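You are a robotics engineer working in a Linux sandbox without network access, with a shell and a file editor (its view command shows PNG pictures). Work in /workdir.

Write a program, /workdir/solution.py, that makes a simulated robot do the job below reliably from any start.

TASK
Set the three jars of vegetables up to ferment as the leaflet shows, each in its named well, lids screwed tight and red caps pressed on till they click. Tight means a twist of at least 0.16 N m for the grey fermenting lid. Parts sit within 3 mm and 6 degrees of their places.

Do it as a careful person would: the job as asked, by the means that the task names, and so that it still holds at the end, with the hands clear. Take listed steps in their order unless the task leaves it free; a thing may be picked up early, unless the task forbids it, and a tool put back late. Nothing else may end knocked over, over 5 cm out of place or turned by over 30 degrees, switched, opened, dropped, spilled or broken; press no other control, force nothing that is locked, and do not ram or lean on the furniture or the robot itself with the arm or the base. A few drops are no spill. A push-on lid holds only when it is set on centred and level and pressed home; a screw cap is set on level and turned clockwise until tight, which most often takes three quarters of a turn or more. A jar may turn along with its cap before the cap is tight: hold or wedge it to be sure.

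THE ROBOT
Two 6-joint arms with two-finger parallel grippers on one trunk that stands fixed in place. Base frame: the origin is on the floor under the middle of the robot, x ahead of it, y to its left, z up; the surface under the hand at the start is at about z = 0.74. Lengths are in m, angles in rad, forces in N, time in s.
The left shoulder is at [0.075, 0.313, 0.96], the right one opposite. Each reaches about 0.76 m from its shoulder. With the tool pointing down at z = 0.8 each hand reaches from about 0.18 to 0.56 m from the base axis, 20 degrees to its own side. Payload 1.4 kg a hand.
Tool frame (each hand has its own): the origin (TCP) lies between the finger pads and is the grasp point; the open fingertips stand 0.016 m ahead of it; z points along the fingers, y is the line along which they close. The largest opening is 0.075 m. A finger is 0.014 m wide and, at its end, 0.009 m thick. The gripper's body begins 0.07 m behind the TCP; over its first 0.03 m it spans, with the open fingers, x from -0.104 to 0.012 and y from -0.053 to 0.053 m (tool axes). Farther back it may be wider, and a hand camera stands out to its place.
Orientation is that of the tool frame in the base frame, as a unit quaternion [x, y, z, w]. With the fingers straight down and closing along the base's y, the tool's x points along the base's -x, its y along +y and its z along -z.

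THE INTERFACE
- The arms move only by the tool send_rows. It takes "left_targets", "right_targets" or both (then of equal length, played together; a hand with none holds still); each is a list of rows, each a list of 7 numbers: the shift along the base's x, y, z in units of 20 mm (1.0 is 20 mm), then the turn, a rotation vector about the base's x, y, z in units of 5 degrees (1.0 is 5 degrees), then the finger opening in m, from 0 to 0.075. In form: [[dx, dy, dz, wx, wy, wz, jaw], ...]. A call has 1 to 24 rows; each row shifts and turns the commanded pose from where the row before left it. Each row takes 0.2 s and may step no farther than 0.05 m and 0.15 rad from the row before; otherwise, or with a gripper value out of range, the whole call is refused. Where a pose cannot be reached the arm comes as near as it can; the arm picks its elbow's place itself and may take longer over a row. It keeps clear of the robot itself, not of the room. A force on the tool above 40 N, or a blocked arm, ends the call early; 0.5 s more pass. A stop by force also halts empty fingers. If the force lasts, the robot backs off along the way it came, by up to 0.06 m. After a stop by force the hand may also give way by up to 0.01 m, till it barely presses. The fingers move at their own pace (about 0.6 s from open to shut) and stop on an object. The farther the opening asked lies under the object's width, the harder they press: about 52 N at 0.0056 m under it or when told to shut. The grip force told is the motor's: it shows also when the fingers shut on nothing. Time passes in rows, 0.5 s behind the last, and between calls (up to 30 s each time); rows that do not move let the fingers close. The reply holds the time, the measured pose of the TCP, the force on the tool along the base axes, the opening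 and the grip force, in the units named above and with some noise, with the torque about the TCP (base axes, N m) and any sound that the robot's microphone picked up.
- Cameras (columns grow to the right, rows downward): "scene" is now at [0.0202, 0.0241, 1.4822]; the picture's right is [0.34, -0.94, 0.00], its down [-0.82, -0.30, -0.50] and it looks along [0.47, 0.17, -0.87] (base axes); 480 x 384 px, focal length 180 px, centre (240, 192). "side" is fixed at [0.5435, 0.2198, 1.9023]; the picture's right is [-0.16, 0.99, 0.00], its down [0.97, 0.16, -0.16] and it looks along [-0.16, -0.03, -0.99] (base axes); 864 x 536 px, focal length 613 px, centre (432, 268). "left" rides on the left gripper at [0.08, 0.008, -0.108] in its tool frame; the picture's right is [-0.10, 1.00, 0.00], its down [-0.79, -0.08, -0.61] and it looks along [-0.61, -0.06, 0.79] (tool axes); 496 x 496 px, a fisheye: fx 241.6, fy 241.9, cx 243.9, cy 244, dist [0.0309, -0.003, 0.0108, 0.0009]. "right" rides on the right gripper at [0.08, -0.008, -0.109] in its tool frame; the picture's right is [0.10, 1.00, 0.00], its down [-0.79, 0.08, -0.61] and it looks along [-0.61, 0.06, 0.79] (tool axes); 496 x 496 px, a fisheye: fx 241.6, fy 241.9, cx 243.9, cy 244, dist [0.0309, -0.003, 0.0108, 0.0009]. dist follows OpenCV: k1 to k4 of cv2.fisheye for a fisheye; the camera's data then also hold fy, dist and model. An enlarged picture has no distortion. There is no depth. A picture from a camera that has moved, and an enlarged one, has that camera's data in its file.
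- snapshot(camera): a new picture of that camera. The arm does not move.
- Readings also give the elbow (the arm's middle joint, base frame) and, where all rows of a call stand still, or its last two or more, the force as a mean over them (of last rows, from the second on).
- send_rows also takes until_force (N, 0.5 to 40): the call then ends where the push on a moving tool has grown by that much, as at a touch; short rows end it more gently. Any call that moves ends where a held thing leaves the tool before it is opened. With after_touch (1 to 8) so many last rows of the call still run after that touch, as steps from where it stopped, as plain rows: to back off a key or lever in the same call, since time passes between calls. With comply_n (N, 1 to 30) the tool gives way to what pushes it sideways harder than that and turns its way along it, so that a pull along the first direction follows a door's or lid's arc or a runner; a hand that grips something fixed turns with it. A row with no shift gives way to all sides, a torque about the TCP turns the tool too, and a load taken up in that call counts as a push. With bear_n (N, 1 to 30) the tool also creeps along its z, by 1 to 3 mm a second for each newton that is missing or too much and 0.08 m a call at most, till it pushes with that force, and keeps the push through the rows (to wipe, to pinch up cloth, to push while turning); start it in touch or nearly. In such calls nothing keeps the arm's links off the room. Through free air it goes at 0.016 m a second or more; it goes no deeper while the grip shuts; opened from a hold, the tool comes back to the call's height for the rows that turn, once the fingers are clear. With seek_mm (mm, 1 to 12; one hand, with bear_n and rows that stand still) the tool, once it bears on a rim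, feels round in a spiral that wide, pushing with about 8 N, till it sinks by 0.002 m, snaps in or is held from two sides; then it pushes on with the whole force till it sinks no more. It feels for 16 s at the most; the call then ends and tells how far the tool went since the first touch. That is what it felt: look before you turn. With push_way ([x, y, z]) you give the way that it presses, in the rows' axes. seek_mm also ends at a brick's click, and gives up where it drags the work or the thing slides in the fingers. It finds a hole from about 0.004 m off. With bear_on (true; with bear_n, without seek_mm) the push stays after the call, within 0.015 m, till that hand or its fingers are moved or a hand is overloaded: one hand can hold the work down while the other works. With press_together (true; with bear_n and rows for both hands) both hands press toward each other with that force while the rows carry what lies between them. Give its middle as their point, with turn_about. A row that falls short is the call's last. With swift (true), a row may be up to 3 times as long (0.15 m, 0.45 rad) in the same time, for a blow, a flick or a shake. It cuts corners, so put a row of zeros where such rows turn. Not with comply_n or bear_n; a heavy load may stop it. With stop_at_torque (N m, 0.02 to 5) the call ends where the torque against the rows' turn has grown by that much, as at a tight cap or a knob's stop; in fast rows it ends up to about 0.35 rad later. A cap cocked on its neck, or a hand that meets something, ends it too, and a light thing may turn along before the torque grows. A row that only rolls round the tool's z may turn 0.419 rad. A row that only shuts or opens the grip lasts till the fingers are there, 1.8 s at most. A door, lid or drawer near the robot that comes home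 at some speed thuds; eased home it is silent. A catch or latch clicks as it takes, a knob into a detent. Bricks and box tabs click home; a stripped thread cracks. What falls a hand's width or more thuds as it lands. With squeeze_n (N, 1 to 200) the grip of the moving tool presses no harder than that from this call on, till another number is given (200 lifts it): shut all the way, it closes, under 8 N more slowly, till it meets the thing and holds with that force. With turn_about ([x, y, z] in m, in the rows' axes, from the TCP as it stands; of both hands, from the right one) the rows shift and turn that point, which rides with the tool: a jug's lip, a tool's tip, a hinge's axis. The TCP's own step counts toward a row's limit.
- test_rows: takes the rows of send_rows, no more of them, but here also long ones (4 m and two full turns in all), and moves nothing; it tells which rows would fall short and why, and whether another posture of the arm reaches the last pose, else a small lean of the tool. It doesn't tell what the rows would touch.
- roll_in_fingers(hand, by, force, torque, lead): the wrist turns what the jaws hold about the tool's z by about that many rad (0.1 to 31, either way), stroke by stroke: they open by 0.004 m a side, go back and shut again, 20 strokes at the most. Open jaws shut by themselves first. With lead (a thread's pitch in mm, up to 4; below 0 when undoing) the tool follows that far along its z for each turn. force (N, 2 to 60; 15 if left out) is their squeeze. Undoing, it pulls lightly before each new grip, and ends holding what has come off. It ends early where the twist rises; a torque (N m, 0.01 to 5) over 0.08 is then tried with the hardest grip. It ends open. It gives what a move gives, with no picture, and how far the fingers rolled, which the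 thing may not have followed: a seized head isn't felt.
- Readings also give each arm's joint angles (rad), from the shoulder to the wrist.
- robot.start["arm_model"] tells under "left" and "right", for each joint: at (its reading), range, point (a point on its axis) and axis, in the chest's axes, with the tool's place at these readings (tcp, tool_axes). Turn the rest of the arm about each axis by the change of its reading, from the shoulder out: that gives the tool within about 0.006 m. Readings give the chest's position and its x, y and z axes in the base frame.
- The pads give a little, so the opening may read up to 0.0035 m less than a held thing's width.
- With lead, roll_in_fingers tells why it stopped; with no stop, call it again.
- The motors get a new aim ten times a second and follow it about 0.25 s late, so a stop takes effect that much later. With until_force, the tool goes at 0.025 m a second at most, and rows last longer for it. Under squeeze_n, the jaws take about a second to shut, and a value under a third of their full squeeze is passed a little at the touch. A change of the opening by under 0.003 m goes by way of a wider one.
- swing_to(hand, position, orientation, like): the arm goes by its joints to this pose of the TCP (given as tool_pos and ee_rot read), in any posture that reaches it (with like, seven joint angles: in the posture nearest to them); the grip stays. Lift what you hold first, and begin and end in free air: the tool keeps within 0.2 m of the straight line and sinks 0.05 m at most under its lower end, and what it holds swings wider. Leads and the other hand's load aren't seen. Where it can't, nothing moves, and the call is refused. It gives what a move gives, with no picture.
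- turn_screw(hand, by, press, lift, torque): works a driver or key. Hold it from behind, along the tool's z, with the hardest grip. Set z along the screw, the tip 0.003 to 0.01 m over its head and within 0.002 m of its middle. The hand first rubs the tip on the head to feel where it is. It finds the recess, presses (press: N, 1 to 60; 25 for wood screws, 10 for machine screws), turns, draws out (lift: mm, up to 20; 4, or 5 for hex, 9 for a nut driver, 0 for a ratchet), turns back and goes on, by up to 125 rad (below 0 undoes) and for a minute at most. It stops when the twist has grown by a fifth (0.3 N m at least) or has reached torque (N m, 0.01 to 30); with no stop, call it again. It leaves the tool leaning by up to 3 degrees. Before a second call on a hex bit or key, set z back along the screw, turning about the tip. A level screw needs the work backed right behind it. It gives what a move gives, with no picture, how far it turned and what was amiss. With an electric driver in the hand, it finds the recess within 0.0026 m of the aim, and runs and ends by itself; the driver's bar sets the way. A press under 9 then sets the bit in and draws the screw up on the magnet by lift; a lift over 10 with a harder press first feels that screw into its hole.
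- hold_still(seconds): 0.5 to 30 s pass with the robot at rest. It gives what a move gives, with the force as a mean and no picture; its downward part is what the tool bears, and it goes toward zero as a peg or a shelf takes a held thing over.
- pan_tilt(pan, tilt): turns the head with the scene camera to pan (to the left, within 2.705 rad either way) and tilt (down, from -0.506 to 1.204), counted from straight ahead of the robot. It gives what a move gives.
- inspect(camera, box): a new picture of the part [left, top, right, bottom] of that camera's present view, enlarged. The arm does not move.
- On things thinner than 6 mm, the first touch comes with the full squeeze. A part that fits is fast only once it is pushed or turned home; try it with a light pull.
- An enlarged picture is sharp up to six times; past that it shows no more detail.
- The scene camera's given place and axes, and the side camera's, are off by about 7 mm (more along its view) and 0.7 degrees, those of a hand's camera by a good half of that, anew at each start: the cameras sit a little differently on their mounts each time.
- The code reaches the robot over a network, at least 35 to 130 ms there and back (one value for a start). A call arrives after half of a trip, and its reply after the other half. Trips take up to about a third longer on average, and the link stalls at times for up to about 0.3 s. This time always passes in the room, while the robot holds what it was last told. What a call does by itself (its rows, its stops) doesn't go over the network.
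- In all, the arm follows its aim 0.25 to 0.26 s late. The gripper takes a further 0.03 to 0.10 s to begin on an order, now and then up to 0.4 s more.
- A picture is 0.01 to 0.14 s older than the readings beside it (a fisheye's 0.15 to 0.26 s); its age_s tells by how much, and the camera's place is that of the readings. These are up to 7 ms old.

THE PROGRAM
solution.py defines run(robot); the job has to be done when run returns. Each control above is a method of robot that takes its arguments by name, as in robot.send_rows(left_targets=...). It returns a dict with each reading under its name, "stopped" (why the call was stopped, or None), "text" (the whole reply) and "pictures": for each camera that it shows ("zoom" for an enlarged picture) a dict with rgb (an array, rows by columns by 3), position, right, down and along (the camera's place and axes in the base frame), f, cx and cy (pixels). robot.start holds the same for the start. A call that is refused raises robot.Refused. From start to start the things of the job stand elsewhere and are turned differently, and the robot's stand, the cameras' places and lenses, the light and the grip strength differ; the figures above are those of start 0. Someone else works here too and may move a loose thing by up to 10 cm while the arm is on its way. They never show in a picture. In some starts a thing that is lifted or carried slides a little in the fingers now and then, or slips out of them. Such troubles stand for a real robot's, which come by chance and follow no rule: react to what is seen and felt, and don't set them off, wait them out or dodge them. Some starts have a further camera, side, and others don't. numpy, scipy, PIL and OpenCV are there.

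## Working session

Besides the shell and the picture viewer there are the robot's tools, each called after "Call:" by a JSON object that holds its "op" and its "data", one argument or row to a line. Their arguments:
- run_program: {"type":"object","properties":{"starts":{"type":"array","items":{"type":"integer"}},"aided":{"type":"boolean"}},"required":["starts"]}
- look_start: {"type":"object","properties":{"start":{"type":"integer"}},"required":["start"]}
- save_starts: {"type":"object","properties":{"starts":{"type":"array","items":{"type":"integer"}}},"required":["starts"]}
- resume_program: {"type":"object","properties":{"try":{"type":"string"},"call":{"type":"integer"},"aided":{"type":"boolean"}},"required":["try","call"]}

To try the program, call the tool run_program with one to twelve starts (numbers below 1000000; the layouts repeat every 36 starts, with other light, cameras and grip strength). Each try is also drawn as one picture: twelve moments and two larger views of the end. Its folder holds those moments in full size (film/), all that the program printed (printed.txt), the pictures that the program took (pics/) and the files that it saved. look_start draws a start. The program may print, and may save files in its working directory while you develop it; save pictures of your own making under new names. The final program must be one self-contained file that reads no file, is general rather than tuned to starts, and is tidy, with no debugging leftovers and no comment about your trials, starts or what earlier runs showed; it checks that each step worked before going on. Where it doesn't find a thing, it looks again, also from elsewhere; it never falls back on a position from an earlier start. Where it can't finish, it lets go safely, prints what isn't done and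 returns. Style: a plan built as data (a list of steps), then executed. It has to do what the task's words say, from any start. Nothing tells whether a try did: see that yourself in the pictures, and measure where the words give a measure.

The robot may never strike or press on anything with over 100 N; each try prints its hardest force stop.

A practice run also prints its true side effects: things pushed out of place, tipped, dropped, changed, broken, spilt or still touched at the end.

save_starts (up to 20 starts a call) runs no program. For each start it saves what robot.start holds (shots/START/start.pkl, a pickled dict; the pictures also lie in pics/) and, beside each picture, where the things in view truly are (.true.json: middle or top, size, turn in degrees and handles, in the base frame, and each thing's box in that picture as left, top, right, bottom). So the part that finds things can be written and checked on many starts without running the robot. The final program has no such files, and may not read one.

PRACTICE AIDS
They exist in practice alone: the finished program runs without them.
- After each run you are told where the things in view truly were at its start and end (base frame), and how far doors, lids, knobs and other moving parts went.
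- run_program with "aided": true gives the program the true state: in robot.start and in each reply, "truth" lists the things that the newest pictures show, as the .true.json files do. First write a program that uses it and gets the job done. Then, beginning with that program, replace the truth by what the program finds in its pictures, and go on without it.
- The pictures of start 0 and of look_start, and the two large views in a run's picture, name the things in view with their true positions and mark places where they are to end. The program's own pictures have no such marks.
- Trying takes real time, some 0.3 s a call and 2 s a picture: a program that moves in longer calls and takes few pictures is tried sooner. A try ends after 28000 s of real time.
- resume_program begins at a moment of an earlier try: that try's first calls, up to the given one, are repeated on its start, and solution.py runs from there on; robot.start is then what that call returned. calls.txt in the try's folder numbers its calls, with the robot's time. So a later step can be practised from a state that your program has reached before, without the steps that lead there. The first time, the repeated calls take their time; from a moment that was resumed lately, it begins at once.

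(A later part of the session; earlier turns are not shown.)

Call:
{"op": "run_program", "data": {
  "starts": [22,58,94,130,9,45,81,117],
  "aided": true
}}

```text
start 22: the program ran to its end; ended at 1373 s after 765 calls; force stops 0; side effects: none; picture: runs/036_start22/film.png
truly, at the start (base frame, m): fermenting jar stand middle [0.369, 0.174, 0.754], turned 85.0 degrees; kraut jar middle [0.472, 0.453, 0.792], turned 85.0 degrees; stoneware weight middle [0.393, 0.596, 0.755], turned 25.0 degrees; clear airlock middle [0.659, -0.134, 0.757], turned -83.0 degrees; yellow airlock float middle [0.513, -0.3, 0.755], turned -106.0 degrees; beet jar middle [0.523, 0.35, 0.792], turned -93.0 degrees; stoneware weight middle [0.362, 0.444, 0.755], turned -108.0 degrees; clear airlock middle [0.372, -0.364, 0.774], turned 21.0 degrees; yellow airlock float middle [0.724, -0.216, 0.755], turned -76.0 degrees; carrot jar middle [0.519, 0.574, 0.792], turned -20.0 degrees; stoneware weight middle [0.574, 0.47, 0.755], turned 154.0 degrees; clear airlock middle [0.765, -0.154, 0.757], turned -123.0 degrees; yellow airlock float middle [0.583, 0.036, 0.755], turned -172.0 degrees; grey fermenting lid middle [0.523, 0.239, 0.754], turned 2.0 degrees; red airlock cap middle [0.436, -0.171, 0.746], turned -79.0 degrees; grey fermenting lid middle [0.495, 0.143, 0.754], turned -60.0 degrees
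truly, at the end (base frame, m): fermenting jar stand middle [0.369, 0.174, 0.754], turned 85.0 degrees; kraut jar middle [0.358, 0.076, 0.802], turned 9.0 degrees; stoneware weight middle [0.358, 0.077, 0.837], turned -73.0 degrees; clear airlock middle [0.376, 0.275, 0.889], turned -56.0 degrees; yellow airlock float middle [0.359, 0.076, 0.895], turned -54.0 degrees; beet jar middle [0.367, 0.175, 0.802], turned -141.0 degrees; stoneware weight middle [0.366, 0.176, 0.837], turned -176.0 degrees; clear airlock middle [0.359, 0.076, 0.889], turned 86.0 degrees; yellow airlock float middle [0.376, 0.275, 0.895], turned -1.0 degrees; carrot jar middle [0.376, 0.275, 0.802], turned -83.0 degrees; stoneware weight middle [0.374, 0.276, 0.837], turned 111.0 degrees; clear airlock middle [0.367, 0.175, 0.889], turned -66.0 degrees; yellow airlock float middle [0.366, 0.174, 0.895], turned -167.0 degrees; grey fermenting lid middle [0.367, 0.175, 0.856], turned -54.0 degrees; red airlock cap middle [0.376, 0.275, 0.92], turned -14.0 degrees; grey fermenting lid middle [0.376, 0.275, 0.856], turned -41.0 degrees
undone 0

start 58: the program ran to its end; ended at 1202 s after 728 calls; force stops 0; side effects: none; picture: runs/036_start58/film.png
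truly, at the start (base frame, m): fermenting jar stand middle [0.369, 0.174, 0.754], turned 85.0 degrees; kraut jar middle [0.472, 0.453, 0.792], turned 85.0 degrees; stoneware weight middle [0.393, 0.596, 0.755], turned 25.0 degrees; clear airlock middle [0.659, -0.134, 0.757], turned -83.0 degrees; yellow airlock float middle [0.513, -0.3, 0.755], turned -106.0 degrees; beet jar middle [0.523, 0.35, 0.792], turned -93.0 degrees; stoneware weight middle [0.362, 0.444, 0.755], turned -108.0 degrees; clear airlock middle [0.372, -0.364, 0.774], turned 21.0 degrees; yellow airlock float middle [0.724, -0.216, 0.755], turned -76.0 degrees; carrot jar middle [0.519, 0.574, 0.792], turned -20.0 degrees; stoneware weight middle [0.574, 0.47, 0.755], turned 154.0 degrees; clear airlock middle [0.765, -0.154, 0.757], turned -123.0 degrees; yellow airlock float middle [0.583, 0.036, 0.755], turned -172.0 degrees; grey fermenting lid middle [0.523, 0.239, 0.754], turned 2.0 degrees; red airlock cap middle [0.436, -0.171, 0.746], turned -79.0 degrees; grey fermenting lid middle [0.495, 0.143, 0.754], turned -60.0 degrees
truly, at the end (base frame, m): fermenting jar stand middle [0.369, 0.174, 0.754], turned 85.0 degrees; kraut jar middle [0.36, 0.076, 0.802], turned 0.0 degrees; stoneware weight middle [0.37, 0.176, 0.837], turned -60.0 degrees; clear airlock middle [0.37, 0.176, 0.889], turned -66.0 degrees; yellow airlock float middle [0.513, -0.3, 0.755], turned -106.0 degrees; beet jar middle [0.37, 0.175, 0.802], turned -143.0 degrees; stoneware weight middle [0.36, 0.076, 0.837], turned 168.0 degrees; clear airlock middle [0.36, 0.076, 0.889], turned 84.0 degrees; yellow airlock float middle [0.36, 0.075, 0.895], turned -25.0 degrees; carrot jar middle [0.376, 0.272,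 0.802], turned -78.0 degrees; stoneware weight middle [0.375, 0.272, 0.837], turned 109.0 degrees; clear airlock middle [0.76, -0.146, 0.757], turned -166.0 degrees; yellow airlock float middle [0.37, 0.177, 0.895], turned -167.0 degrees; grey fermenting lid middle [0.36, 0.076, 0.856], turned -70.0 degrees; red airlock cap middle [0.436, -0.171, 0.746], turned -79.0 degrees; grey fermenting lid middle [0.376, 0.272, 0.856], turned -43.0 degrees
undone 3

start 94: the program ran to its end; ended at 1315 s after 741 calls; force stops 0; side effects: none; picture: runs/036_start94/film.png
truly, at the start (base frame, m): fermenting jar stand middle [0.369, 0.174, 0.754], turned 85.0 degrees; kraut jar middle [0.472, 0.453, 0.792], turned 85.0 degrees; stoneware weight middle [0.393, 0.596, 0.755], turned 25.0 degrees; clear airlock middle [0.659, -0.134, 0.757], turned -83.0 degrees; yellow airlock float middle [0.513, -0.3, 0.755], turned -106.0 degrees; beet jar middle [0.523, 0.35, 0.792], turned -93.0 degrees; stoneware weight middle [0.362, 0.444, 0.755], turned -108.0 degrees; clear airlock middle [0.372, -0.364, 0.774], turned 21.0 degrees; yellow airlock float middle [0.724, -0.216, 0.755], turned -76.0 degrees; carrot jar middle [0.519, 0.574, 0.792], turned -20.0 degrees; stoneware weight middle [0.574, 0.47, 0.755], turned 154.0 degrees; clear airlock middle [0.765, -0.154, 0.757], turned -123.0 degrees; yellow airlock float middle [0.583, 0.036, 0.755], turned -172.0 degrees; grey fermenting lid middle [0.523, 0.239, 0.754], turned 2.0 degrees; red airlock cap middle [0.436, -0.171, 0.746], turned -79.0 degrees; grey fermenting lid middle [0.495, 0.143, 0.754], turned -60.0 degrees
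truly, at the end (base frame, m): fermenting jar stand middle [0.369, 0.174, 0.754], turned 85.0 degrees; kraut jar middle [0.36, 0.075, 0.802], turned 0.0 degrees; stoneware weight middle [0.368, 0.175, 0.837], turned -85.0 degrees; clear airlock middle [0.38, 0.275, 0.889], turned -57.0 degrees; yellow airlock float middle [0.36, 0.074, 0.895], turned -53.0 degrees; beet jar middle [0.368, 0.174, 0.802], turned -166.0 degrees; stoneware weight middle [0.36, 0.076, 0.837], turned 159.0 degrees; clear airlock middle [0.36, 0.075, 0.889], turned 86.0 degrees; yellow airlock float middle [0.38, 0.275, 0.895], turned -2.0 degrees; carrot jar middle [0.38, 0.275, 0.802], turned -84.0 degrees; stoneware weight middle [0.378, 0.274, 0.837], turned 103.0 degrees; clear airlock middle [0.368, 0.174, 0.889], turned -16.0 degrees; yellow airlock float middle [0.367, 0.174, 0.895], turned -167.0 degrees; grey fermenting lid middle [0.38, 0.275, 0.856], turned 8.0 degrees; red airlock cap middle [0.38, 0.275, 0.92], turned -22.0 degrees; grey fermenting lid middle [0.368, 0.174, 0.856], turned -85.0 degrees
undone 0

start 130: the program ran to its end; ended at 1345 s after 743 calls; force stops 0; side effects: none; picture: runs/036_start130/film.png
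truly, at the start (base frame, m): fermenting jar stand middle [0.369, 0.174, 0.754], turned 85.0 degrees; kraut jar middle [0.472, 0.453, 0.792], turned 85.0 degrees; stoneware weight middle [0.393, 0.596, 0.755], turned 25.0 degrees; clear airlock middle [0.659, -0.134, 0.757], turned -83.0 degrees; yellow airlock float middle [0.513, -0.3, 0.755], turned -106.0 degrees; beet jar middle [0.523, 0.35, 0.792], turned -93.0 degrees; stoneware weight middle [0.362, 0.444, 0.755], turned -108.0 degrees; clear airlock middle [0.372, -0.364, 0.774], turned 21.0 degrees; yellow airlock float middle [0.724, -0.216, 0.755], turned -76.0 degrees; carrot jar middle [0.519, 0.574, 0.792], turned -20.0 degrees; stoneware weight middle [0.574, 0.47, 0.755], turned 154.0 degrees; clear airlock middle [0.765, -0.154, 0.757], turned -123.0 degrees; yellow airlock float middle [0.583, 0.036, 0.755], turned -172.0 degrees; grey fermenting lid middle [0.523, 0.239, 0.754], turned 2.0 degrees; red airlock cap middle [0.436, -0.171, 0.746], turned -79.0 degrees; grey fermenting lid middle [0.495, 0.143, 0.754], turned -60.0 degrees
truly, at the end (base frame, m): fermenting jar stand middle [0.368, 0.174, 0.754], turned 85.0 degrees; kraut jar middle [0.36, 0.075, 0.802], turned -17.0 degrees; stoneware weight middle [0.36, 0.077, 0.837], turned -98.0 degrees; clear airlock middle [0.376, 0.275, 0.889], turned -63.0 degrees; yellow airlock float middle [0.359, 0.076, 0.895], turned -54.0 degrees; beet jar middle [0.367, 0.175, 0.802], turned -140.0 degrees; stoneware weight middle [0.367, 0.176, 0.837], turned -176.0 degrees; clear airlock middle [0.36, 0.075, 0.889], turned 85.0 degrees; yellow airlock float middle [0.378, 0.274, 0.895], turned -1.0 degrees; carrot jar middle [0.376, 0.275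, 0.802], turned -104.0 degrees; stoneware weight middle [0.376, 0.274, 0.837], turned 84.0 degrees; clear airlock middle [0.368, 0.175, 0.889], turned -36.0 degrees; yellow airlock float middle [0.368, 0.174, 0.895], turned -166.0 degrees; grey fermenting lid middle [0.367, 0.175, 0.856], turned -54.0 degrees; red airlock cap middle [0.376, 0.275, 0.92], turned -21.0 degrees; grey fermenting lid middle [0.376, 0.275, 0.856], turned -69.0 degrees
undone 0

start 9: the program ran to its end; ended at 1146 s after 695 calls; force stops 0; side effects: none; picture: runs/036_start9/film.png
truly, at the start (base frame, m): fermenting jar stand middle [0.482, 0.117, 0.754], turned -89.0 degrees; kraut jar middle [0.748, 0.387, 0.792], turned 84.0 degrees; stoneware weight middle [0.388, 0.282, 0.755], turned 90.0 degrees; clear airlock middle [0.607, 0.147, 0.774], turned -28.0 degrees; yellow airlock float middle [0.576, 0.096, 0.755], turned 84.0 degrees; beet jar middle [0.536, 0.366, 0.792], turned -84.0 degrees; stoneware weight middle [0.579, 0.275, 0.755], turned -59.0 degrees; clear airlock middle [0.797, -0.182, 0.774], turned -80.0 degrees; yellow airlock float middle [0.527, -0.22, 0.755], turned 117.0 degrees; carrot jar middle [0.632, 0.375, 0.792], turned 86.0 degrees; stoneware weight middle [0.419, 0.592, 0.755], turned -129.0 degrees; clear airlock middle [0.578, -0.399, 0.774], turned 151.0 degrees; yellow airlock float middle [0.392, -0.327, 0.755], turned 135.0 degrees; grey fermenting lid middle [0.518, 0.586, 0.754], turned 103.0 degrees; red airlock cap middle [0.733, -0.185, 0.746], turned 105.0 degrees; grey fermenting lid middle [0.476, -0.14, 0.754], turned -14.0 degrees
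truly, at the end (base frame, m): fermenting jar stand middle [0.482, 0.117, 0.754], turned -89.0 degrees; kraut jar middle [0.482, 0.219, 0.802], turned 11.0 degrees; stoneware weight middle [0.484, 0.017, 0.837], turned -21.0 degrees; clear airlock middle [0.482, 0.219, 0.889], turned -31.0 degrees; yellow airlock float middle [0.481, 0.22, 0.895], turned 155.0 degrees; beet jar middle [0.481, 0.119, 0.802], turned -140.0 degrees; stoneware weight middle [0.481, 0.22, 0.837], turned -107.0 degrees; clear airlock middle [0.877, -0.171, 0.757], turned 168.0 degrees; yellow airlock float middle [0.527, -0.22, 0.755], turned 117.0 degrees; carrot jar middle [0.484, 0.016, 0.802], turned -21.0 degrees; stoneware weight middle [0.481, 0.12, 0.837], turned 143.0 degrees; clear airlock middle [0.481, 0.119, 0.889], turned -153.0 degrees; yellow airlock float middle [0.481, 0.119, 0.895], turned -177.0 degrees; grey fermenting lid middle [0.482, 0.219, 0.856], turned 10.0 degrees; red airlock cap middle [0.482, 0.219, 0.92], turned 164.0 degrees; grey fermenting lid middle [0.481, 0.119, 0.856], turned -15.0 degrees
undone 3

start 45: the program ran to its end; ended at 1420 s after 776 calls; force stops 0; side effects: none; picture: runs/036_start45/film.png
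truly, at the start (base frame, m): fermenting jar stand middle [0.482, 0.117, 0.754], turned -89.0 degrees; kraut jar middle [0.748, 0.387, 0.792], turned 84.0 degrees; stoneware weight middle [0.388, 0.282, 0.755], turned 90.0 degrees; clear airlock middle [0.607, 0.147, 0.774], turned -28.0 degrees; yellow airlock float middle [0.576, 0.096, 0.755], turned 84.0 degrees; beet jar middle [0.536, 0.366, 0.792], turned -84.0 degrees; stoneware weight middle [0.579, 0.275, 0.755], turned -59.0 degrees; clear airlock middle [0.797, -0.182, 0.774], turned -80.0 degrees; yellow airlock float middle [0.527, -0.22, 0.755], turned 117.0 degrees; carrot jar middle [0.632, 0.375, 0.792], turned 86.0 degrees; stoneware weight middle [0.419, 0.592, 0.755], turned -129.0 degrees; clear airlock middle [0.578, -0.399, 0.774], turned 151.0 degrees; yellow airlock float middle [0.392, -0.327, 0.755], turned 135.0 degrees; grey fermenting lid middle [0.518, 0.586, 0.754], turned 103.0 degrees; red airlock cap middle [0.733, -0.185, 0.746], turned 105.0 degrees; grey fermenting lid middle [0.476, -0.14, 0.754], turned -14.0 degrees
truly, at the end (base frame, m): fermenting jar stand middle [0.482, 0.117, 0.754], turned -90.0 degrees; kraut jar middle [0.482, 0.218, 0.802], turned 24.0 degrees; stoneware weight middle [0.482, 0.018, 0.837], turned 4.0 degrees; clear airlock middle [0.482, 0.218, 0.889], turned -31.0 degrees; yellow airlock float middle [0.482, 0.219, 0.895], turned 155.0 degrees; beet jar middle [0.481, 0.119, 0.802], turned -140.0 degrees; stoneware weight middle [0.481, 0.218, 0.837], turned -93.0 degrees; clear airlock middle [0.483, 0.017, 0.889], turned -27.0 degrees; yellow airlock float middle [0.482, 0.017, 0.895], turned 144.0 degrees; carrot jar middle [0.483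, 0.017, 0.802], turned 5.0 degrees; stoneware weight middle [0.481, 0.119, 0.837], turned 142.0 degrees; clear airlock middle [0.481, 0.119, 0.889], turned -168.0 degrees; yellow airlock float middle [0.481, 0.117, 0.895], turned -179.0 degrees; grey fermenting lid middle [0.482, 0.218, 0.856], turned 33.0 degrees; red airlock cap middle [0.482, 0.218, 0.92], turned 165.0 degrees; grey fermenting lid middle [0.481, 0.119, 0.856], turned -15.0 degrees
undone 0

start 81: the program ran to its end; ended at 1479 s after 819 calls; force stops 0; side effects: none; picture: runs/036_start81/film.png
truly, at the start (base frame, m): fermenting jar stand middle [0.482, 0.117, 0.754], turned -89.0 degrees; kraut jar middle [0.748, 0.387, 0.792], turned 84.0 degrees; stoneware weight middle [0.388, 0.282, 0.755], turned 90.0 degrees; clear airlock middle [0.607, 0.147, 0.774], turned -28.0 degrees; yellow airlock float middle [0.576, 0.096, 0.755], turned 84.0 degrees; beet jar middle [0.536, 0.366, 0.792], turned -84.0 degrees; stoneware weight middle [0.579, 0.275, 0.755], turned -59.0 degrees; clear airlock middle [0.797, -0.182, 0.774], turned -80.0 degrees; yellow airlock float middle [0.527, -0.22, 0.755], turned 117.0 degrees; carrot jar middle [0.632, 0.375, 0.792], turned 86.0 degrees; stoneware weight middle [0.419, 0.592, 0.755], turned -129.0 degrees; clear airlock middle [0.578, -0.399, 0.774], turned 151.0 degrees; yellow airlock float middle [0.392, -0.327, 0.755], turned 135.0 degrees; grey fermenting lid middle [0.518, 0.586, 0.754], turned 103.0 degrees; red airlock cap middle [0.733, -0.185, 0.746], turned 105.0 degrees; grey fermenting lid middle [0.476, -0.14, 0.754], turned -14.0 degrees
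truly, at the end (base frame, m): fermenting jar stand middle [0.482, 0.117, 0.754], turned -89.0 degrees; kraut jar middle [0.48, 0.218, 0.802], turned -2.0 degrees; stoneware weight middle [0.482, 0.018, 0.837], turned 3.0 degrees; clear airlock middle [0.48, 0.219, 0.889], turned -31.0 degrees; yellow airlock float middle [0.478, 0.219, 0.895], turned 154.0 degrees; beet jar middle [0.481, 0.119, 0.802], turned -169.0 degrees; stoneware weight middle [0.479, 0.219, 0.837], turned -119.0 degrees; clear airlock middle [0.482, 0.018, 0.889], turned 13.0 degrees; yellow airlock float middle [0.481, 0.119, 0.895], turned 151.0 degrees; carrot jar middle [0.482, 0.018, 0.802], turned 3.0 degrees; clear airlock middle [0.481, 0.119, 0.889], turned 111.0 degrees; yellow airlock float middle [0.482, 0.017, 0.895], turned 175.0 degrees; grey fermenting lid middle [0.48, 0.218, 0.856], turned 14.0 degrees; red airlock cap middle [0.48, 0.219, 0.92], turned 163.0 degrees; grey fermenting lid middle [0.481, 0.119, 0.856], turned -36.0 degrees; red airlock cap middle [0.481, 0.119, 0.92], turned 143.0 degrees
undone 0

start 117: the program ran to its end; ended at 1326 s after 771 calls; force stops 0; side effects: none; picture: runs/036_start117/film.png
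truly, at the start (base frame, m): fermenting jar stand middle [0.482, 0.117, 0.754], turned -89.0 degrees; kraut jar middle [0.748, 0.388, 0.792], turned 84.0 degrees; stoneware weight middle [0.388, 0.282, 0.755], turned 90.0 degrees; clear airlock middle [0.607, 0.148, 0.774], turned -28.0 degrees; yellow airlock float middle [0.576, 0.096, 0.755], turned 84.0 degrees; beet jar middle [0.536, 0.366, 0.792], turned -83.0 degrees; stoneware weight middle [0.579, 0.275, 0.755], turned -59.0 degrees; clear airlock middle [0.798, -0.182, 0.774], turned -80.0 degrees; yellow airlock float middle [0.527, -0.22, 0.755], turned 117.0 degrees; carrot jar middle [0.632, 0.375, 0.792], turned 86.0 degrees; stoneware weight middle [0.418, 0.592, 0.755], turned -129.0 degrees; clear airlock middle [0.578, -0.398, 0.774], turned 151.0 degrees; yellow airlock float middle [0.392, -0.327, 0.755], turned 135.0 degrees; grey fermenting lid middle [0.517, 0.586, 0.754], turned 103.0 degrees; red airlock cap middle [0.734, -0.185, 0.746], turned 105.0 degrees; grey fermenting lid middle [0.476, -0.139, 0.754], turned -14.0 degrees
truly, at the end (base frame, m): fermenting jar stand middle [0.482, 0.117, 0.754], turned -89.0 degrees; kraut jar middle [0.48, 0.217, 0.802], turned 25.0 degrees; stoneware weight middle [0.482, 0.016, 0.837], turned 3.0 degrees; clear airlock middle [0.48, 0.217, 0.889], turned -30.0 degrees; yellow airlock float middle [0.48, 0.218, 0.895], turned 155.0 degrees; beet jar middle [0.481, 0.119, 0.802], turned -149.0 degrees; stoneware weight middle [0.48, 0.218, 0.837], turned -94.0 degrees; clear airlock middle [0.482, 0.016, 0.889], turned -44.0 degrees; yellow airlock float middle [0.48, 0.118, 0.895], turned 152.0 degrees; carrot jar middle [0.482, 0.016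, 0.802], turned 3.0 degrees; stoneware weight middle [0.481, 0.12, 0.837], turned 146.0 degrees; clear airlock middle [0.481, 0.119, 0.889], turned -160.0 degrees; yellow airlock float middle [0.482, 0.018, 0.895], turned 177.0 degrees; grey fermenting lid middle [0.48, 0.217, 0.856], turned 33.0 degrees; red airlock cap middle [0.48, 0.217, 0.92], turned 162.0 degrees; grey fermenting lid middle [0.481, 0.119, 0.856], turned -12.0 degrees
undone 0
```

```bash
cd /workdir/dev && python sm.py 036
```

```text
== 036_start9
   make room  try 0 call 13 | Hindered('the fingers shut to 0.0003 m on the airlock') at ['make_room:2236', 'relocate:2135', 'pick:2110', 'take_up:2147']
      LOSE airlock [799.5 -188.7 774.1]
      SURVEY missing ['airlock']
   airlock carrot  try 0 call 492 | Trouble('no airlock is within reach') at ['fit:2363', 'fetch:2358']
   airlock carrot  try 1 call 503 | Trouble('no airlock is within reach') at ['fit:2363', 'fetch:2358']
   airlock carrot  try 2 call 511 | Trouble('no airlock is within reach') at ['fit:2363', 'fetch:2358']
   airlock carrot  try 3 call 519 | Trouble('no airlock is within reach') at ['fit:2363', 'fetch:2358']
   airlock carrot  try 4 call 527 | Trouble('no airlock is within reach') at ['fit:2363', 'fetch:2358']
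   airlock carrot  try 5 call 535 | Trouble('no airlock is within reach') at ['fit:2363', 'fetch:2358']
   airlock carrot  try 6 call 543 | Trouble('no airlock is within reach') at ['fit:2363', 'fetch:2358']
   airlock carrot  try 7 call 551 | Trouble('no airlock is within reach') at ['fit:2363', 'fetch:2358']
   UNDONE ['airlock for the carrot', 'float for the carrot', 'cap for the carrot'] calls 695 cpu 172 wall 1257
== 036_start22
      SURVEY missing ['airlock', 'airlock']
   lid kraut  try 0 call 219 | Trouble('one airlock is not where it was') at ['fit:2363', 'fetch:2355', 'pick:2109', 'reach_for:2098', 'check_loose:2029']
   END carrot jar est[-1.5 1.8 0.5]
   UNDONE [] calls 765 cpu 211 wall 1556
== 036_start45
   make room  try 0 call 13 | Hindered('the right arm does not reach') at ['make_room:2236', 'relocate:2138', 'pick:2109', 'reach_for:2101', 'settle:1377', 'glide:1358', 'line_to:1353']
   END kraut weight est[-3.3 -1.0 0.3] true[-1.0 0.0 35.0] t0
   END beet jar est[-1.6 1.3 0.9]
   UNDONE [] calls 776 cpu 182 wall 1554
== 036_start58
      SURVEY missing ['airlock', 'airlock']
   make room  try 0 call 57 | Hindered('the fingers shut to 0.0000 m on the airlock') at ['make_room:2236', 'relocate:2135', 'pick:2110', 'take_up:2147']
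      LOSE airlock [768.4 -143.8 757.2]
      SURVEY missing ['airlock']
   airlock carrot  try 0 call 533 | Trouble('no airlock is within reach') at ['fit:2363', 'fetch:2358']
   airlock carrot  try 1 call 543 | Trouble('no airlock is within reach') at ['fit:2363', 'fetch:2358']
   airlock carrot  try 2 call 551 | Trouble('no airlock is within reach') at ['fit:2363', 'fetch:2358']
   airlock carrot  try 3 call 559 | Trouble('no airlock is within reach') at ['fit:2363', 'fetch:2358']
   airlock carrot  try 4 call 567 | Trouble('no airlock is within reach') at ['fit:2363', 'fetch:2358']
   airlock carrot  try 5 call 575 | Trouble('no airlock is within reach') at ['fit:2363', 'fetch:2358']
   airlock carrot  try 6 call 583 | Trouble('no airlock is within reach') at ['fit:2363', 'fetch:2358']
   airlock carrot  try 7 call 591 | Trouble('no airlock is within reach') at ['fit:2363', 'fetch:2358']
   END beet jar est[1.7 1.8 0.5]
   UNDONE ['airlock for the carrot', 'float for the carrot', 'cap for the carrot'] calls 728 cpu 226 wall 1420
== 036_start81
   make room  try 0 call 13 | Hindered('the fingers shut to 0.0000 m on the airlock') at ['make_room:2236', 'relocate:2135', 'pick:2110', 'take_up:2147']
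      LOSE airlock [794.6 -187.6 774.1]
      SURVEY missing ['airlock']
   make room  try 1 call 94 | Moved('the airlock does not rest as it seemed to') at ['make_room:2236', 'relocate:2131', 'drag:2116', 'reach_for:2098', 'check_loose:2019']
   lid carrot  try 0 call 391 | Trouble('one airlock is not where it was') at ['fit:2363', 'fetch:2357', 'relocate:2138', 'pick:2109', 'reach_for:2098', 'check_loose:2029']
      LOSE airlock [574.5 -406.1 774.0]
      SURVEY missing ['airlock']
   END beet jar est[-1.8 1.8 0.9]
   UNDONE [] calls 819 cpu 223 wall 1635
== 036_start94
      SURVEY missing ['airlock', 'airlock']
   END carrot jar est[2.1 2.0 0.5]
   UNDONE [] calls 741 cpu 192 wall 1486
== 036_start117
      LOSE jar [530.0 366.5 792.5]
   jar beet  try 0 call 111 | Trouble('the jar is not where it was') at ['fit:2363', 'fetch:2355', 'pick:2109', 'reach_for:2098', 'check_loose:2025']
   lid beet  try 0 call 313 | Trouble('one airlock is not where it was') at ['fit:2363', 'fetch:2357', 'relocate:2138', 'pick:2109', 'reach_for:2098', 'check_loose:2029']
   END beet jar est[-1.9 1.5 1.0]
   UNDONE [] calls 771 cpu 190 wall 1490
== 036_start130
      SURVEY missing ['airlock', 'airlock']
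      LOSE float [353.6 -106.5 755.0]
   float carrot  try 0 call 579 | Moved('the float is not where it was') at ['fit:2363', 'fetch:2355', 'pick:2109', 'reach_for:2098', 'check_loose:2025']
   UNDONE [] calls 743 cpu 190 wall 1491
```

```bash
cd /workdir/runs && for s in 9 81 45 117; do echo == $s; awk '/^STEP make room/{c++} c>=1' 036_start$s/log.txt | sed -n '1,34p' | cut -c1-230; done
```

```text
== 9
STEP make room  try 0 call 13 cpu 9 wall 25
PICK jar left at[759.0 384.4 792.6] cost 2.30 tilt 60 short 0.005 place ('[465.0 470.0 740.0]', '[0.0 0.0 1.0]')
  drv 14 l n22 at[442.9 134.6 948.3] miss[-0.6 0.2 1.1] F[-3.0 1.3 -0.8] Tz 0.03 w 75.1  
  look 16 sta:0.88[-1.5 0.9 -2.8] wei:0.83 cap:0.95 flo:0.99 wei:0.77 lid:0.85 lid:0.85 wel:0.99 wel:1.00 wel:0.99 jar:0.80 jar:0.76 air:0.72 
  drv 17 l n22 at[723.1 377.7 973.2] miss[-1.0 0.7 -1.3] F[-2.8 -0.7 0.8] Tz -0.03 w 75.1  
  look 18 jar:0.79[-9.5 19.3 1.1] 
  drv 19 l n7 at[741.4 377.6 875.3] miss[-0.1 -0.7 0.7] F[-2.2 -0.8 1.0] Tz 0.07 w 75.1  
  look 20 jar:0.67 
  look 21 jar:0.82[-0.3 0.0 -0.3]  jar-true[6.3 -3.7 0.5] lean 0.2/0
  drv 22 l n7 at[740.8 378.8 825.8] miss[-0.0 0.8 0.3] F[-3.1 -0.7 1.2] Tz -0.00 w 75.1  
  look 23 jar:none  jar-true[5.9 -3.3 0.5] lean 0.2/0
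  drv 24 l n1 at[742.6 377.7 825.9] miss[2.1 -0.7 2.3] F[-3.2 -0.4 0.9] Tz -0.02 w 75.1  
  drv 25 l n1 at[740.7 378.6 823.3] miss[0.2 0.2 -0.4] F[2.9 0.3 -0.7] Tz -0.02 w 75.1  
  grip 26 (0.0,) -> 57.2 f 52.9 moved[0.3 -0.1 0.1]
  drv 27 l n4 at[735.8 377.9 838.5] miss[-4.8 -0.5 -10.2] F[3.8 0.4 -4.3] Tz 0.02 w 57.2  
  drv 29 l n41 at[449.3 464.2 840.5] miss[-2.4 -0.4 -2.8] F[2.6 1.0 -3.4] Tz 0.04 w 57.2  
  look 30 wei:0.84 lid:0.78 wei:0.65 jar:0.51 jar:0.57 jar:0.51 
  look 31 jar:0.58[0.6 -0.2 0.7]  jar*-true[5.1 -3.3 -0.1] lean 1.0/1
  drv 32 l n6 at[451.3 464.4 823.9] miss[-0.7 -0.2 -1.7] F[-0.4 -1.2 -1.1] Tz 0.03 w 57.2  
  drv 33 l n1 at[453.7 465.1 822.3] miss[1.7 0.4 1.6] F[-1.4 -0.3 -1.9] Tz -0.03 w 57.2 p0  foot 740.6 true 462 475 794 85 0
  drv 34 l n1 at[454.8 464.9 821.0] miss[0.8 -0.3 0.3] F[-1.5 -0.4 -0.1] Tz 0.03 w 57.2 p0  foot 739.4 true 463 475 793 85 0
  grip 35 (0.075,) -> 75.1 f 0.1 moved[4.9 2.2 6.0]
  drv 36 l n11 at[466.4 469.8 888.6] miss[6.3 2.4 11.0] F[-0.7 0.4 -1.7] Tz -0.01 w 75.1  
  look 37 jar:0.90[0.2 0.2 -0.3]  jar-true[4.4 -4.8 0.4] lean 0.0/0
PICK cap right at[736.7 -189.6 746.0] cost 1.36 tilt 50 short 0.0 place ('[405.0 -100.0 740.0]', '[0.0 0.0 1.0]')
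  drv 39 l n33 at[121.7 611.5 1011.9] miss[0.5 3.9 -0.8] F[0.3 0.1 -0.3] Tz -0.03 w 75.1  
  drv 41 r n29 at[442.7 -14.5 951.0] miss[-2.4 3.0 -1.0] F[-0.2 1.0 -0.7] Tz 0.01 w 74.9  
  look 43 sta:0.91 cap:0.99 lid:0.81 flo:0.99 cap:0.92 lid:0.70 flo:0.99 wei:0.74 cap:0.92 wel:0.99 wel:1.00 wel:0.98 air:0.69 
  drv 44 r n15 at[709.3 -195.4 892.3] miss[0.9 -0.8 -3.2] F[1.5 -0.4 1.2] Tz 0.02 w 60.9  
  look 45 cap:0.97 air:0.73[-3.3 -0.6 2.0] 
  drv 46 r n6 at[729.0 -190.8 796.7] miss[0.5 0.4 1.2] F[-3.3 -0.2 0.8] Tz 0.04 w 60.9  
  look 47 cap:0.91[1.8 0.0 3.2] air:0.74 
  look 48 cap:0.91[-0.7 -0.0 -0.2]  cap-true[4.0 -4.8 -0.1] lean 0.0/0
  drv 49 r n5 at[730.7 -190.3 761.0] miss[1.9 0.9 3.5] F[-1.1 -0.5 1.2] Tz 0.02 w 60.9  
== 81
STEP make room  try 0 call 13 cpu 8 wall 25
PICK jar left at[744.2 384.3 792.5] cost 1.98 tilt 58 short 0.005 place ('[446.6 456.4 740.0]', '[0.0 0.0 1.0]')
  drv 14 l n22 at[431.9 132.5 948.0] miss[0.3 -0.1 0.8] F[-1.8 1.7 -1.0] Tz 0.02 w 74.8  
  look 16 sta:0.88[-0.9 1.6 -2.9] wei:0.71 cap:0.94 flo:0.99 wei:0.71 lid:0.84 lid:0.69 wel:0.99 wel:1.00 wel:0.99 jar:0.71 jar:0.63 air:0.58 
  drv 17 l n22 at[712.3 376.8 975.3] miss[0.5 -0.0 0.5] F[-5.2 -0.7 -0.3] Tz -0.07 w 74.8  
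  look 18 jar:0.55[-3.1 11.3 6.8] 
  drv 19 l n7 at[730.1 377.1 875.4] miss[-0.3 -1.4 0.5] F[0.0 -0.5 1.6] Tz 0.03 w 74.8  
  look 20 jar:0.65 
  look 21 jar:0.75[-0.3 0.8 -0.3]  jar-true[-5.1 -2.6 0.5] lean 0.0/0
  drv 22 l n2 at[730.6 379.7 877.6] miss[0.9 0.7 2.7] F[-5.4 -0.8 -0.3] Tz -0.02 w 74.8  
  drv 23 l n8 at[729.4 378.4 826.2] miss[-0.2 -0.6 0.4] F[1.6 0.0 0.9] Tz 0.07 w 74.8  
  look 24 jar:none  jar-true[-4.7 -3.0 0.5] lean 0.0/0
  grip 25 (0.0,) -> 56.8 f 53.2 moved[0.0 0.0 0.6]
  drv 26 l n4 at[723.9 378.2 838.3] miss[-5.6 -0.3 -13.3] F[-1.0 -0.2 -5.1] Tz 0.02 w 56.8  
  drv 28 l n45 at[431.1 450.0 843.1] miss[-2.0 -0.9 -3.1] F[0.5 -0.3 -0.5] Tz 0.02 w 56.8  
  look 29 wei:0.83[2.8 5.6 2.0] lid:0.81 wei:0.69 jar:0.53 jar:MISS 
  look 30 jar:0.61[0.2 0.2 0.2]  jar*-true[-6.5 -5.4 0.2] lean 1.2/1
  drv 31 l n6 at[431.7 449.5 828.7] miss[-0.9 -1.3 -0.7] F[0.2 -0.5 -1.3] Tz 0.04 w 56.8  
  drv 32 l n2 at[433.9 450.6 827.4] miss[1.4 0.8 2.8] F[-2.1 -0.5 -0.9] Tz 0.02 w 56.8 p0  foot 741.9 true 455 462 793 84 0
  drv 33 l n1 at[435.8 451.1 827.2] miss[1.4 0.3 2.7] F[-2.3 -0.4 -0.3] Tz -0.00 w 56.8 p0  foot 741.7 true 456 462 793 84 0
  drv 34 l n1 at[437.9 452.1 827.1] miss[1.6 0.7 2.7] F[-3.0 -0.1 -1.1] Tz -0.03 w 56.8 p0  foot 741.7 true 458 463 793 84 0
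  grip 35 (0.075,) -> 74.9 f 0.0 moved[2.9 0.6 3.3]
  drv 36 l n11 at[448.6 455.1 894.0] miss[7.4 2.0 13.2] F[0.9 0.7 -1.6] Tz -0.02 w 74.9  
  look 37 jar:0.90[-0.4 -0.0 0.3]  jar-true[-6.6 -5.6 0.5] lean 0.0/0
PICK cap right at[730.4 -189.5 746.0] cost 0.72 tilt 50 short 0.0 place ('[401.6 -98.6 740.0]', '[0.0 0.0 1.0]')
  drv 39 l n33 at[109.7 606.1 1012.6] miss[0.2 3.5 -1.1] F[0.2 -1.8 -1.1] Tz -0.01 w 74.9  
  drv 41 r n28 at[435.5 -14.2 950.7] miss[-1.5 4.0 -1.2] F[-4.3 -2.3 -1.7] Tz -0.04 w 75.1  
  look 43 sta:0.87 cap:0.88 lid:0.93 flo:0.91 cap:0.97 lid:0.79 flo:0.91 wei:0.81 cap:0.98 wel:0.98 wel:1.00 wel:0.90 air:0.46 
  drv 44 r n15 at[701.6 -197.4 896.7] miss[-1.0 -3.1 1.2] F[-3.1 0.4 0.6] Tz -0.03 w 60.9  
  look 45 cap:0.93 air:0.65[-3.0 -0.7 2.0] 
  drv 46 r n7 at[722.0 -190.5 794.4] miss[-1.2 0.4 -1.1] F[-5.9 -1.1 1.0] Tz -0.02 w 60.9  
  look 47 cap:0.99[1.1 2.7 1.4] air:0.71 
  look 48 cap:0.83[-2.0 -0.5 0.8]  cap-true[-2.0 -4.5 0.0] lean 0.0/0
  drv 49 r n5 at[722.6 -191.1 758.4] miss[-0.1 -0.3 0.7] F[-0.9 -0.4 2.1] Tz 0.01 w 60.9  
== 45
STEP make room  try 0 call 13 cpu 9 wall 27
PICK jar left at[738.8 386.1 792.5] cost 1.71 tilt 55 short 0.0 place ('[496.7 476.2 740.0]', '[0.0 0.0 1.0]')
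  drv 14 l n21 at[424.3 138.5 948.0] miss[0.1 2.0 0.8] F[-1.7 0.7 0.6] Tz 0.01 w 75.1  
  look 16 sta:0.91[0.2 1.5 -3.3] wei:0.77 cap:1.00 flo:0.99 wei:0.83 lid:0.97 lid:0.88 wel:1.00 wel:1.00 wel:1.00 jar:0.84 jar:0.88 air:0.57 
  drv 17 l n22 at[690.3 376.7 974.2] miss[-1.8 -0.6 -1.2] F[1.4 -0.4 1.4] Tz -0.03 w 75.1  
  look 18 jar:0.89[-3.6 14.3 2.6] 
  drv 19 l n7 at[730.6 381.6 876.1] miss[0.4 -0.5 0.8] F[1.8 -0.2 1.0] Tz 0.06 w 75.1  
  look 20 jar:0.77 
  look 21 jar:none  jar-true[-9.2 -1.8 0.5] lean 0.2/0
  RESTS 22 jar False now 138@0/0.49 | 69@90/0.41 168@0/0.52 true tilt 0
  drv 23 l n8 at[731.0 380.5 822.9] miss[0.5 -1.3 0.7] F[-0.9 0.8 1.3] Tz -0.05 w 75.1  
  look 24 jar:0.54[0.1 -1.4 1.4]  jar-true[-8.7 -2.8 0.5] lean 0.2/0
  drv 25 l n1 at[729.9 380.6 819.6] miss[-1.0 -0.3 -0.7] F[-2.2 0.7 -0.4] Tz -0.08 w 75.0  
  grip 26 (0.0,) -> 57.2 f 53.1 moved[0.9 0.2 1.2]
  drv 27 l n4 at[724.8 380.8 835.3] miss[-5.7 0.1 -10.9] F[2.2 0.1 -4.5] Tz 0.01 w 57.2  
  drv 29 l n37 at[485.8 471.5 838.3] miss[-2.9 -0.5 -3.0] F[-0.9 -0.8 -1.8] Tz 0.01 w 57.2  
  look 30 wei:0.79 lid:0.86 wei:0.90 jar:0.61 jar:0.54 jar:0.56 
  look 31 jar:0.61[0.2 -0.2 0.6]  jar*-true[-9.2 -1.7 0.5] lean 0.9/1
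  drv 32 l n5 at[487.3 472.0 823.1] miss[-0.7 -0.6 -0.3] F[-0.8 0.5 -0.4] Tz -0.01 w 57.2  
  drv 33 l n2 at[489.7 473.0 820.8] miss[1.7 0.7 2.5] F[-2.2 0.1 -1.4] Tz -0.04 w 57.2 p0  foot 741.5 true 508 478 794 84 0
  drv 34 l n1 at[491.2 473.9 819.9] miss[1.1 0.8 1.6] F[-2.0 -1.4 -0.6] Tz 0.01 w 57.2 p0  foot 740.6 true 509 479 793 84 0
  drv 35 l n1 at[494.2 475.3 820.4] miss[2.7 1.3 2.1] F[-2.2 -0.9 -1.8] Tz -0.02 w 57.2 p0  foot 741.1 true 513 480 793 84 0
  grip 36 (0.075,) -> 74.6 f 0.0 moved[3.6 0.8 3.2]
  drv 37 l n10 at[505.6 479.8 889.6] miss[7.3 3.5 11.4] F[-0.7 -0.1 -2.0] Tz 0.02 w 74.6  
  look 38 jar:0.88[-0.2 -0.2 0.3]  jar-true[-9.3 -1.7 0.5] lean 0.0/0
PICK airlock right at[786.1 -186.9 774.0] cost 2.48 tilt 66 short 0.005 place ('[376.7 161.2 740.0]', '[0.0 0.0 1.0]')
  drv 40 l n31 at[107.6 616.6 1014.2] miss[-1.4 4.6 0.2] F[-0.2 0.9 -0.7] Tz -0.04 w 74.6  
  drv 42 r n28 at[430.1 -10.9 952.5] miss[-0.8 6.4 0.6] F[-3.8 -2.8 -2.0] Tz 0.02 w 75.0  
  look 44 sta:0.86 cap:0.93 lid:0.89 flo:0.95 cap:0.99 lid:0.86 flo:0.96 wei:0.73 cap:0.99 wei:0.79 wel:1.00 wel:1.00 wel:0.99 air:0.50 
  drv 45 r n19 at[753.0 -194.1 945.3] miss[0.5 -1.8 -1.4] F[-1.6 -1.2 1.2] Tz 0.01 w 53.9  
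  look 46 air:0.81[4.2 12.6 5.2] 
  drv 47 r n7 at[756.1 -190.2 807.5] miss[-16.7 -1.3 -39.5] F[-1.1 -1.1 0.9] Tz 0.01 w 53.9  
  look 48 cap:0.99[0.7 3.5 -1.5] air:0.65 
  look 49 air:0.73[-1.0 0.1 -0.0]  air-true[-9.8 -4.4 0.1] lean 0.1/0
== 117
STEP make room  try 0 call 13 cpu 9 wall 23
PICK jar left at[743.4 393.1 792.5] cost 1.86 tilt 56 short 0.005 place ('[438.2 467.9 740.0]', '[0.0 0.0 1.0]')
  drv 14 l n21 at[432.0 138.0 947.1] miss[-0.4 -1.6 -0.1] F[-2.2 1.1 -1.7] Tz 0.04 w 74.9  
  look 16 sta:0.87[-1.0 1.1 -2.6] wei:0.85 cap:0.92 flo:0.99 wei:0.63 lid:0.77 lid:0.89 wel:0.99 wel:1.00 wel:0.99 jar:0.84 jar:0.74 air:0.63 
  drv 17 l n23 at[709.9 385.6 976.9] miss[-1.3 1.1 1.9] F[-4.6 -0.2 -0.7] Tz -0.02 w 74.9  
  look 18 jar:0.72[-3.2 14.4 3.3] 
  drv 19 l n7 at[729.9 385.9 874.3] miss[-0.1 -1.0 -0.8] F[-3.5 -0.9 1.4] Tz -0.00 w 74.9  
  look 20 jar:0.67 
  look 21 jar:0.82[-0.9 -0.1 -0.5]  jar-true[-4.6 3.8 0.5] lean 0.0/0
  drv 22 l n7 at[730.8 386.4 828.1] miss[0.4 0.1 2.2] F[0.0 -0.1 2.3] Tz 0.02 w 74.9  
  look 23 jar:none  jar-true[-4.5 3.5 0.5] lean 0.0/0
  drv 24 l n2 at[731.9 384.3 824.3] miss[1.4 -1.8 0.2] F[-5.5 -0.8 0.6] Tz -0.04 w 74.9  
  drv 25 l n1 at[729.6 386.7 822.5] miss[-0.7 0.6 -1.5] F[5.6 -0.2 -1.9] Tz 0.06 w 74.9  
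  drv 26 l n1 at[730.5 384.8 823.3] miss[0.2 -1.3 -0.7] F[-2.2 0.0 -0.5] Tz -0.03 w 74.9  
  grip 27 (0.0,) -> 57.1 f 53.1 moved[1.1 -0.4 0.9]
  drv 28 l n4 at[726.6 383.5 838.2] miss[-4.7 -0.9 -11.4] F[0.2 0.0 -5.3] Tz -0.04 w 57.1  
  drv 30 l n43 at[423.6 463.2 843.2] miss[-2.1 0.8 -1.2] F[2.0 1.0 -5.5] Tz 0.02 w 57.1  
  look 31 wei:0.84 lid:0.86 wei:0.74 jar:0.48 jar:0.53 
  look 32 jar:0.58[-0.6 -0.4 0.5]  jar*-true[-6.4 0.4 0.9] lean 0.9/1
  drv 33 l n6 at[423.6 461.9 825.3] miss[-2.2 -0.6 -2.1] F[-0.9 0.5 -1.5] Tz -0.01 w 57.1  
  drv 34 l n1 at[425.6 460.6 826.7] miss[-0.7 -1.4 -0.7] F[-0.1 -0.2 -2.7] Tz -0.04 w 57.1  
  drv 35 l n2 at[427.5 460.4 823.8] miss[1.1 -0.6 1.3] F[-3.1 -0.1 1.2] Tz -0.02 w 57.1 p0  foot 740.4 true 446 467 793 85 0
  grip 36 (0.075,) -> 74.9 f 0.0 moved[3.9 2.1 3.8]
  drv 37 l n11 at[438.5 465.2 888.4] miss[6.7 2.3 10.3] F[0.3 -0.1 -2.6] Tz 0.02 w 74.9  
  look 38 jar:0.90[-0.3 -0.1 0.1]  jar-true[-8.0 -0.8 0.5] lean 0.0/0
PICK cap right at[731.3 -183.2 746.0] cost 0.80 tilt 50 short 0.0 place ('[408.2 -87.1 740.0]', '[0.0 0.0 1.0]')
  drv 40 l n33 at[108.7 612.0 1013.1] miss[-0.9 4.0 0.1] F[-0.7 -2.1 -2.3] Tz 0.02 w 74.9  
  drv 42 r n29 at[439.0 -14.7 955.4] miss[-0.1 -0.6 3.5] F[-1.1 -2.2 -0.6] Tz -0.01 w 74.8  
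  look 44 sta:0.89 cap:0.93 lid:0.82 flo:0.99 cap:0.97 lid:0.84 flo:0.92 wei:0.65 cap:0.98 wel:0.99 wel:1.00 wel:0.98 air:0.67 
  drv 45 r n16 at[702.3 -189.1 892.3] miss[-1.4 -0.6 -3.3] F[-0.8 0.2 0.4] Tz -0.03 w 61.1  
  look 46 cap:0.97[2.7 0.9 -1.9] air:0.76[-2.8 -0.8 1.5] 
  drv 47 r n6 at[723.5 -183.0 795.2] miss[-0.6 1.8 -0.4] F[-6.1 -1.3 1.4] Tz 0.01 w 61.1  
  look 48 cap:0.85 air:0.81 
  look 49 cap:0.84[-0.7 0.2 -0.2]  cap-true[-1.7 1.4 -0.0] lean 0.1/0
```

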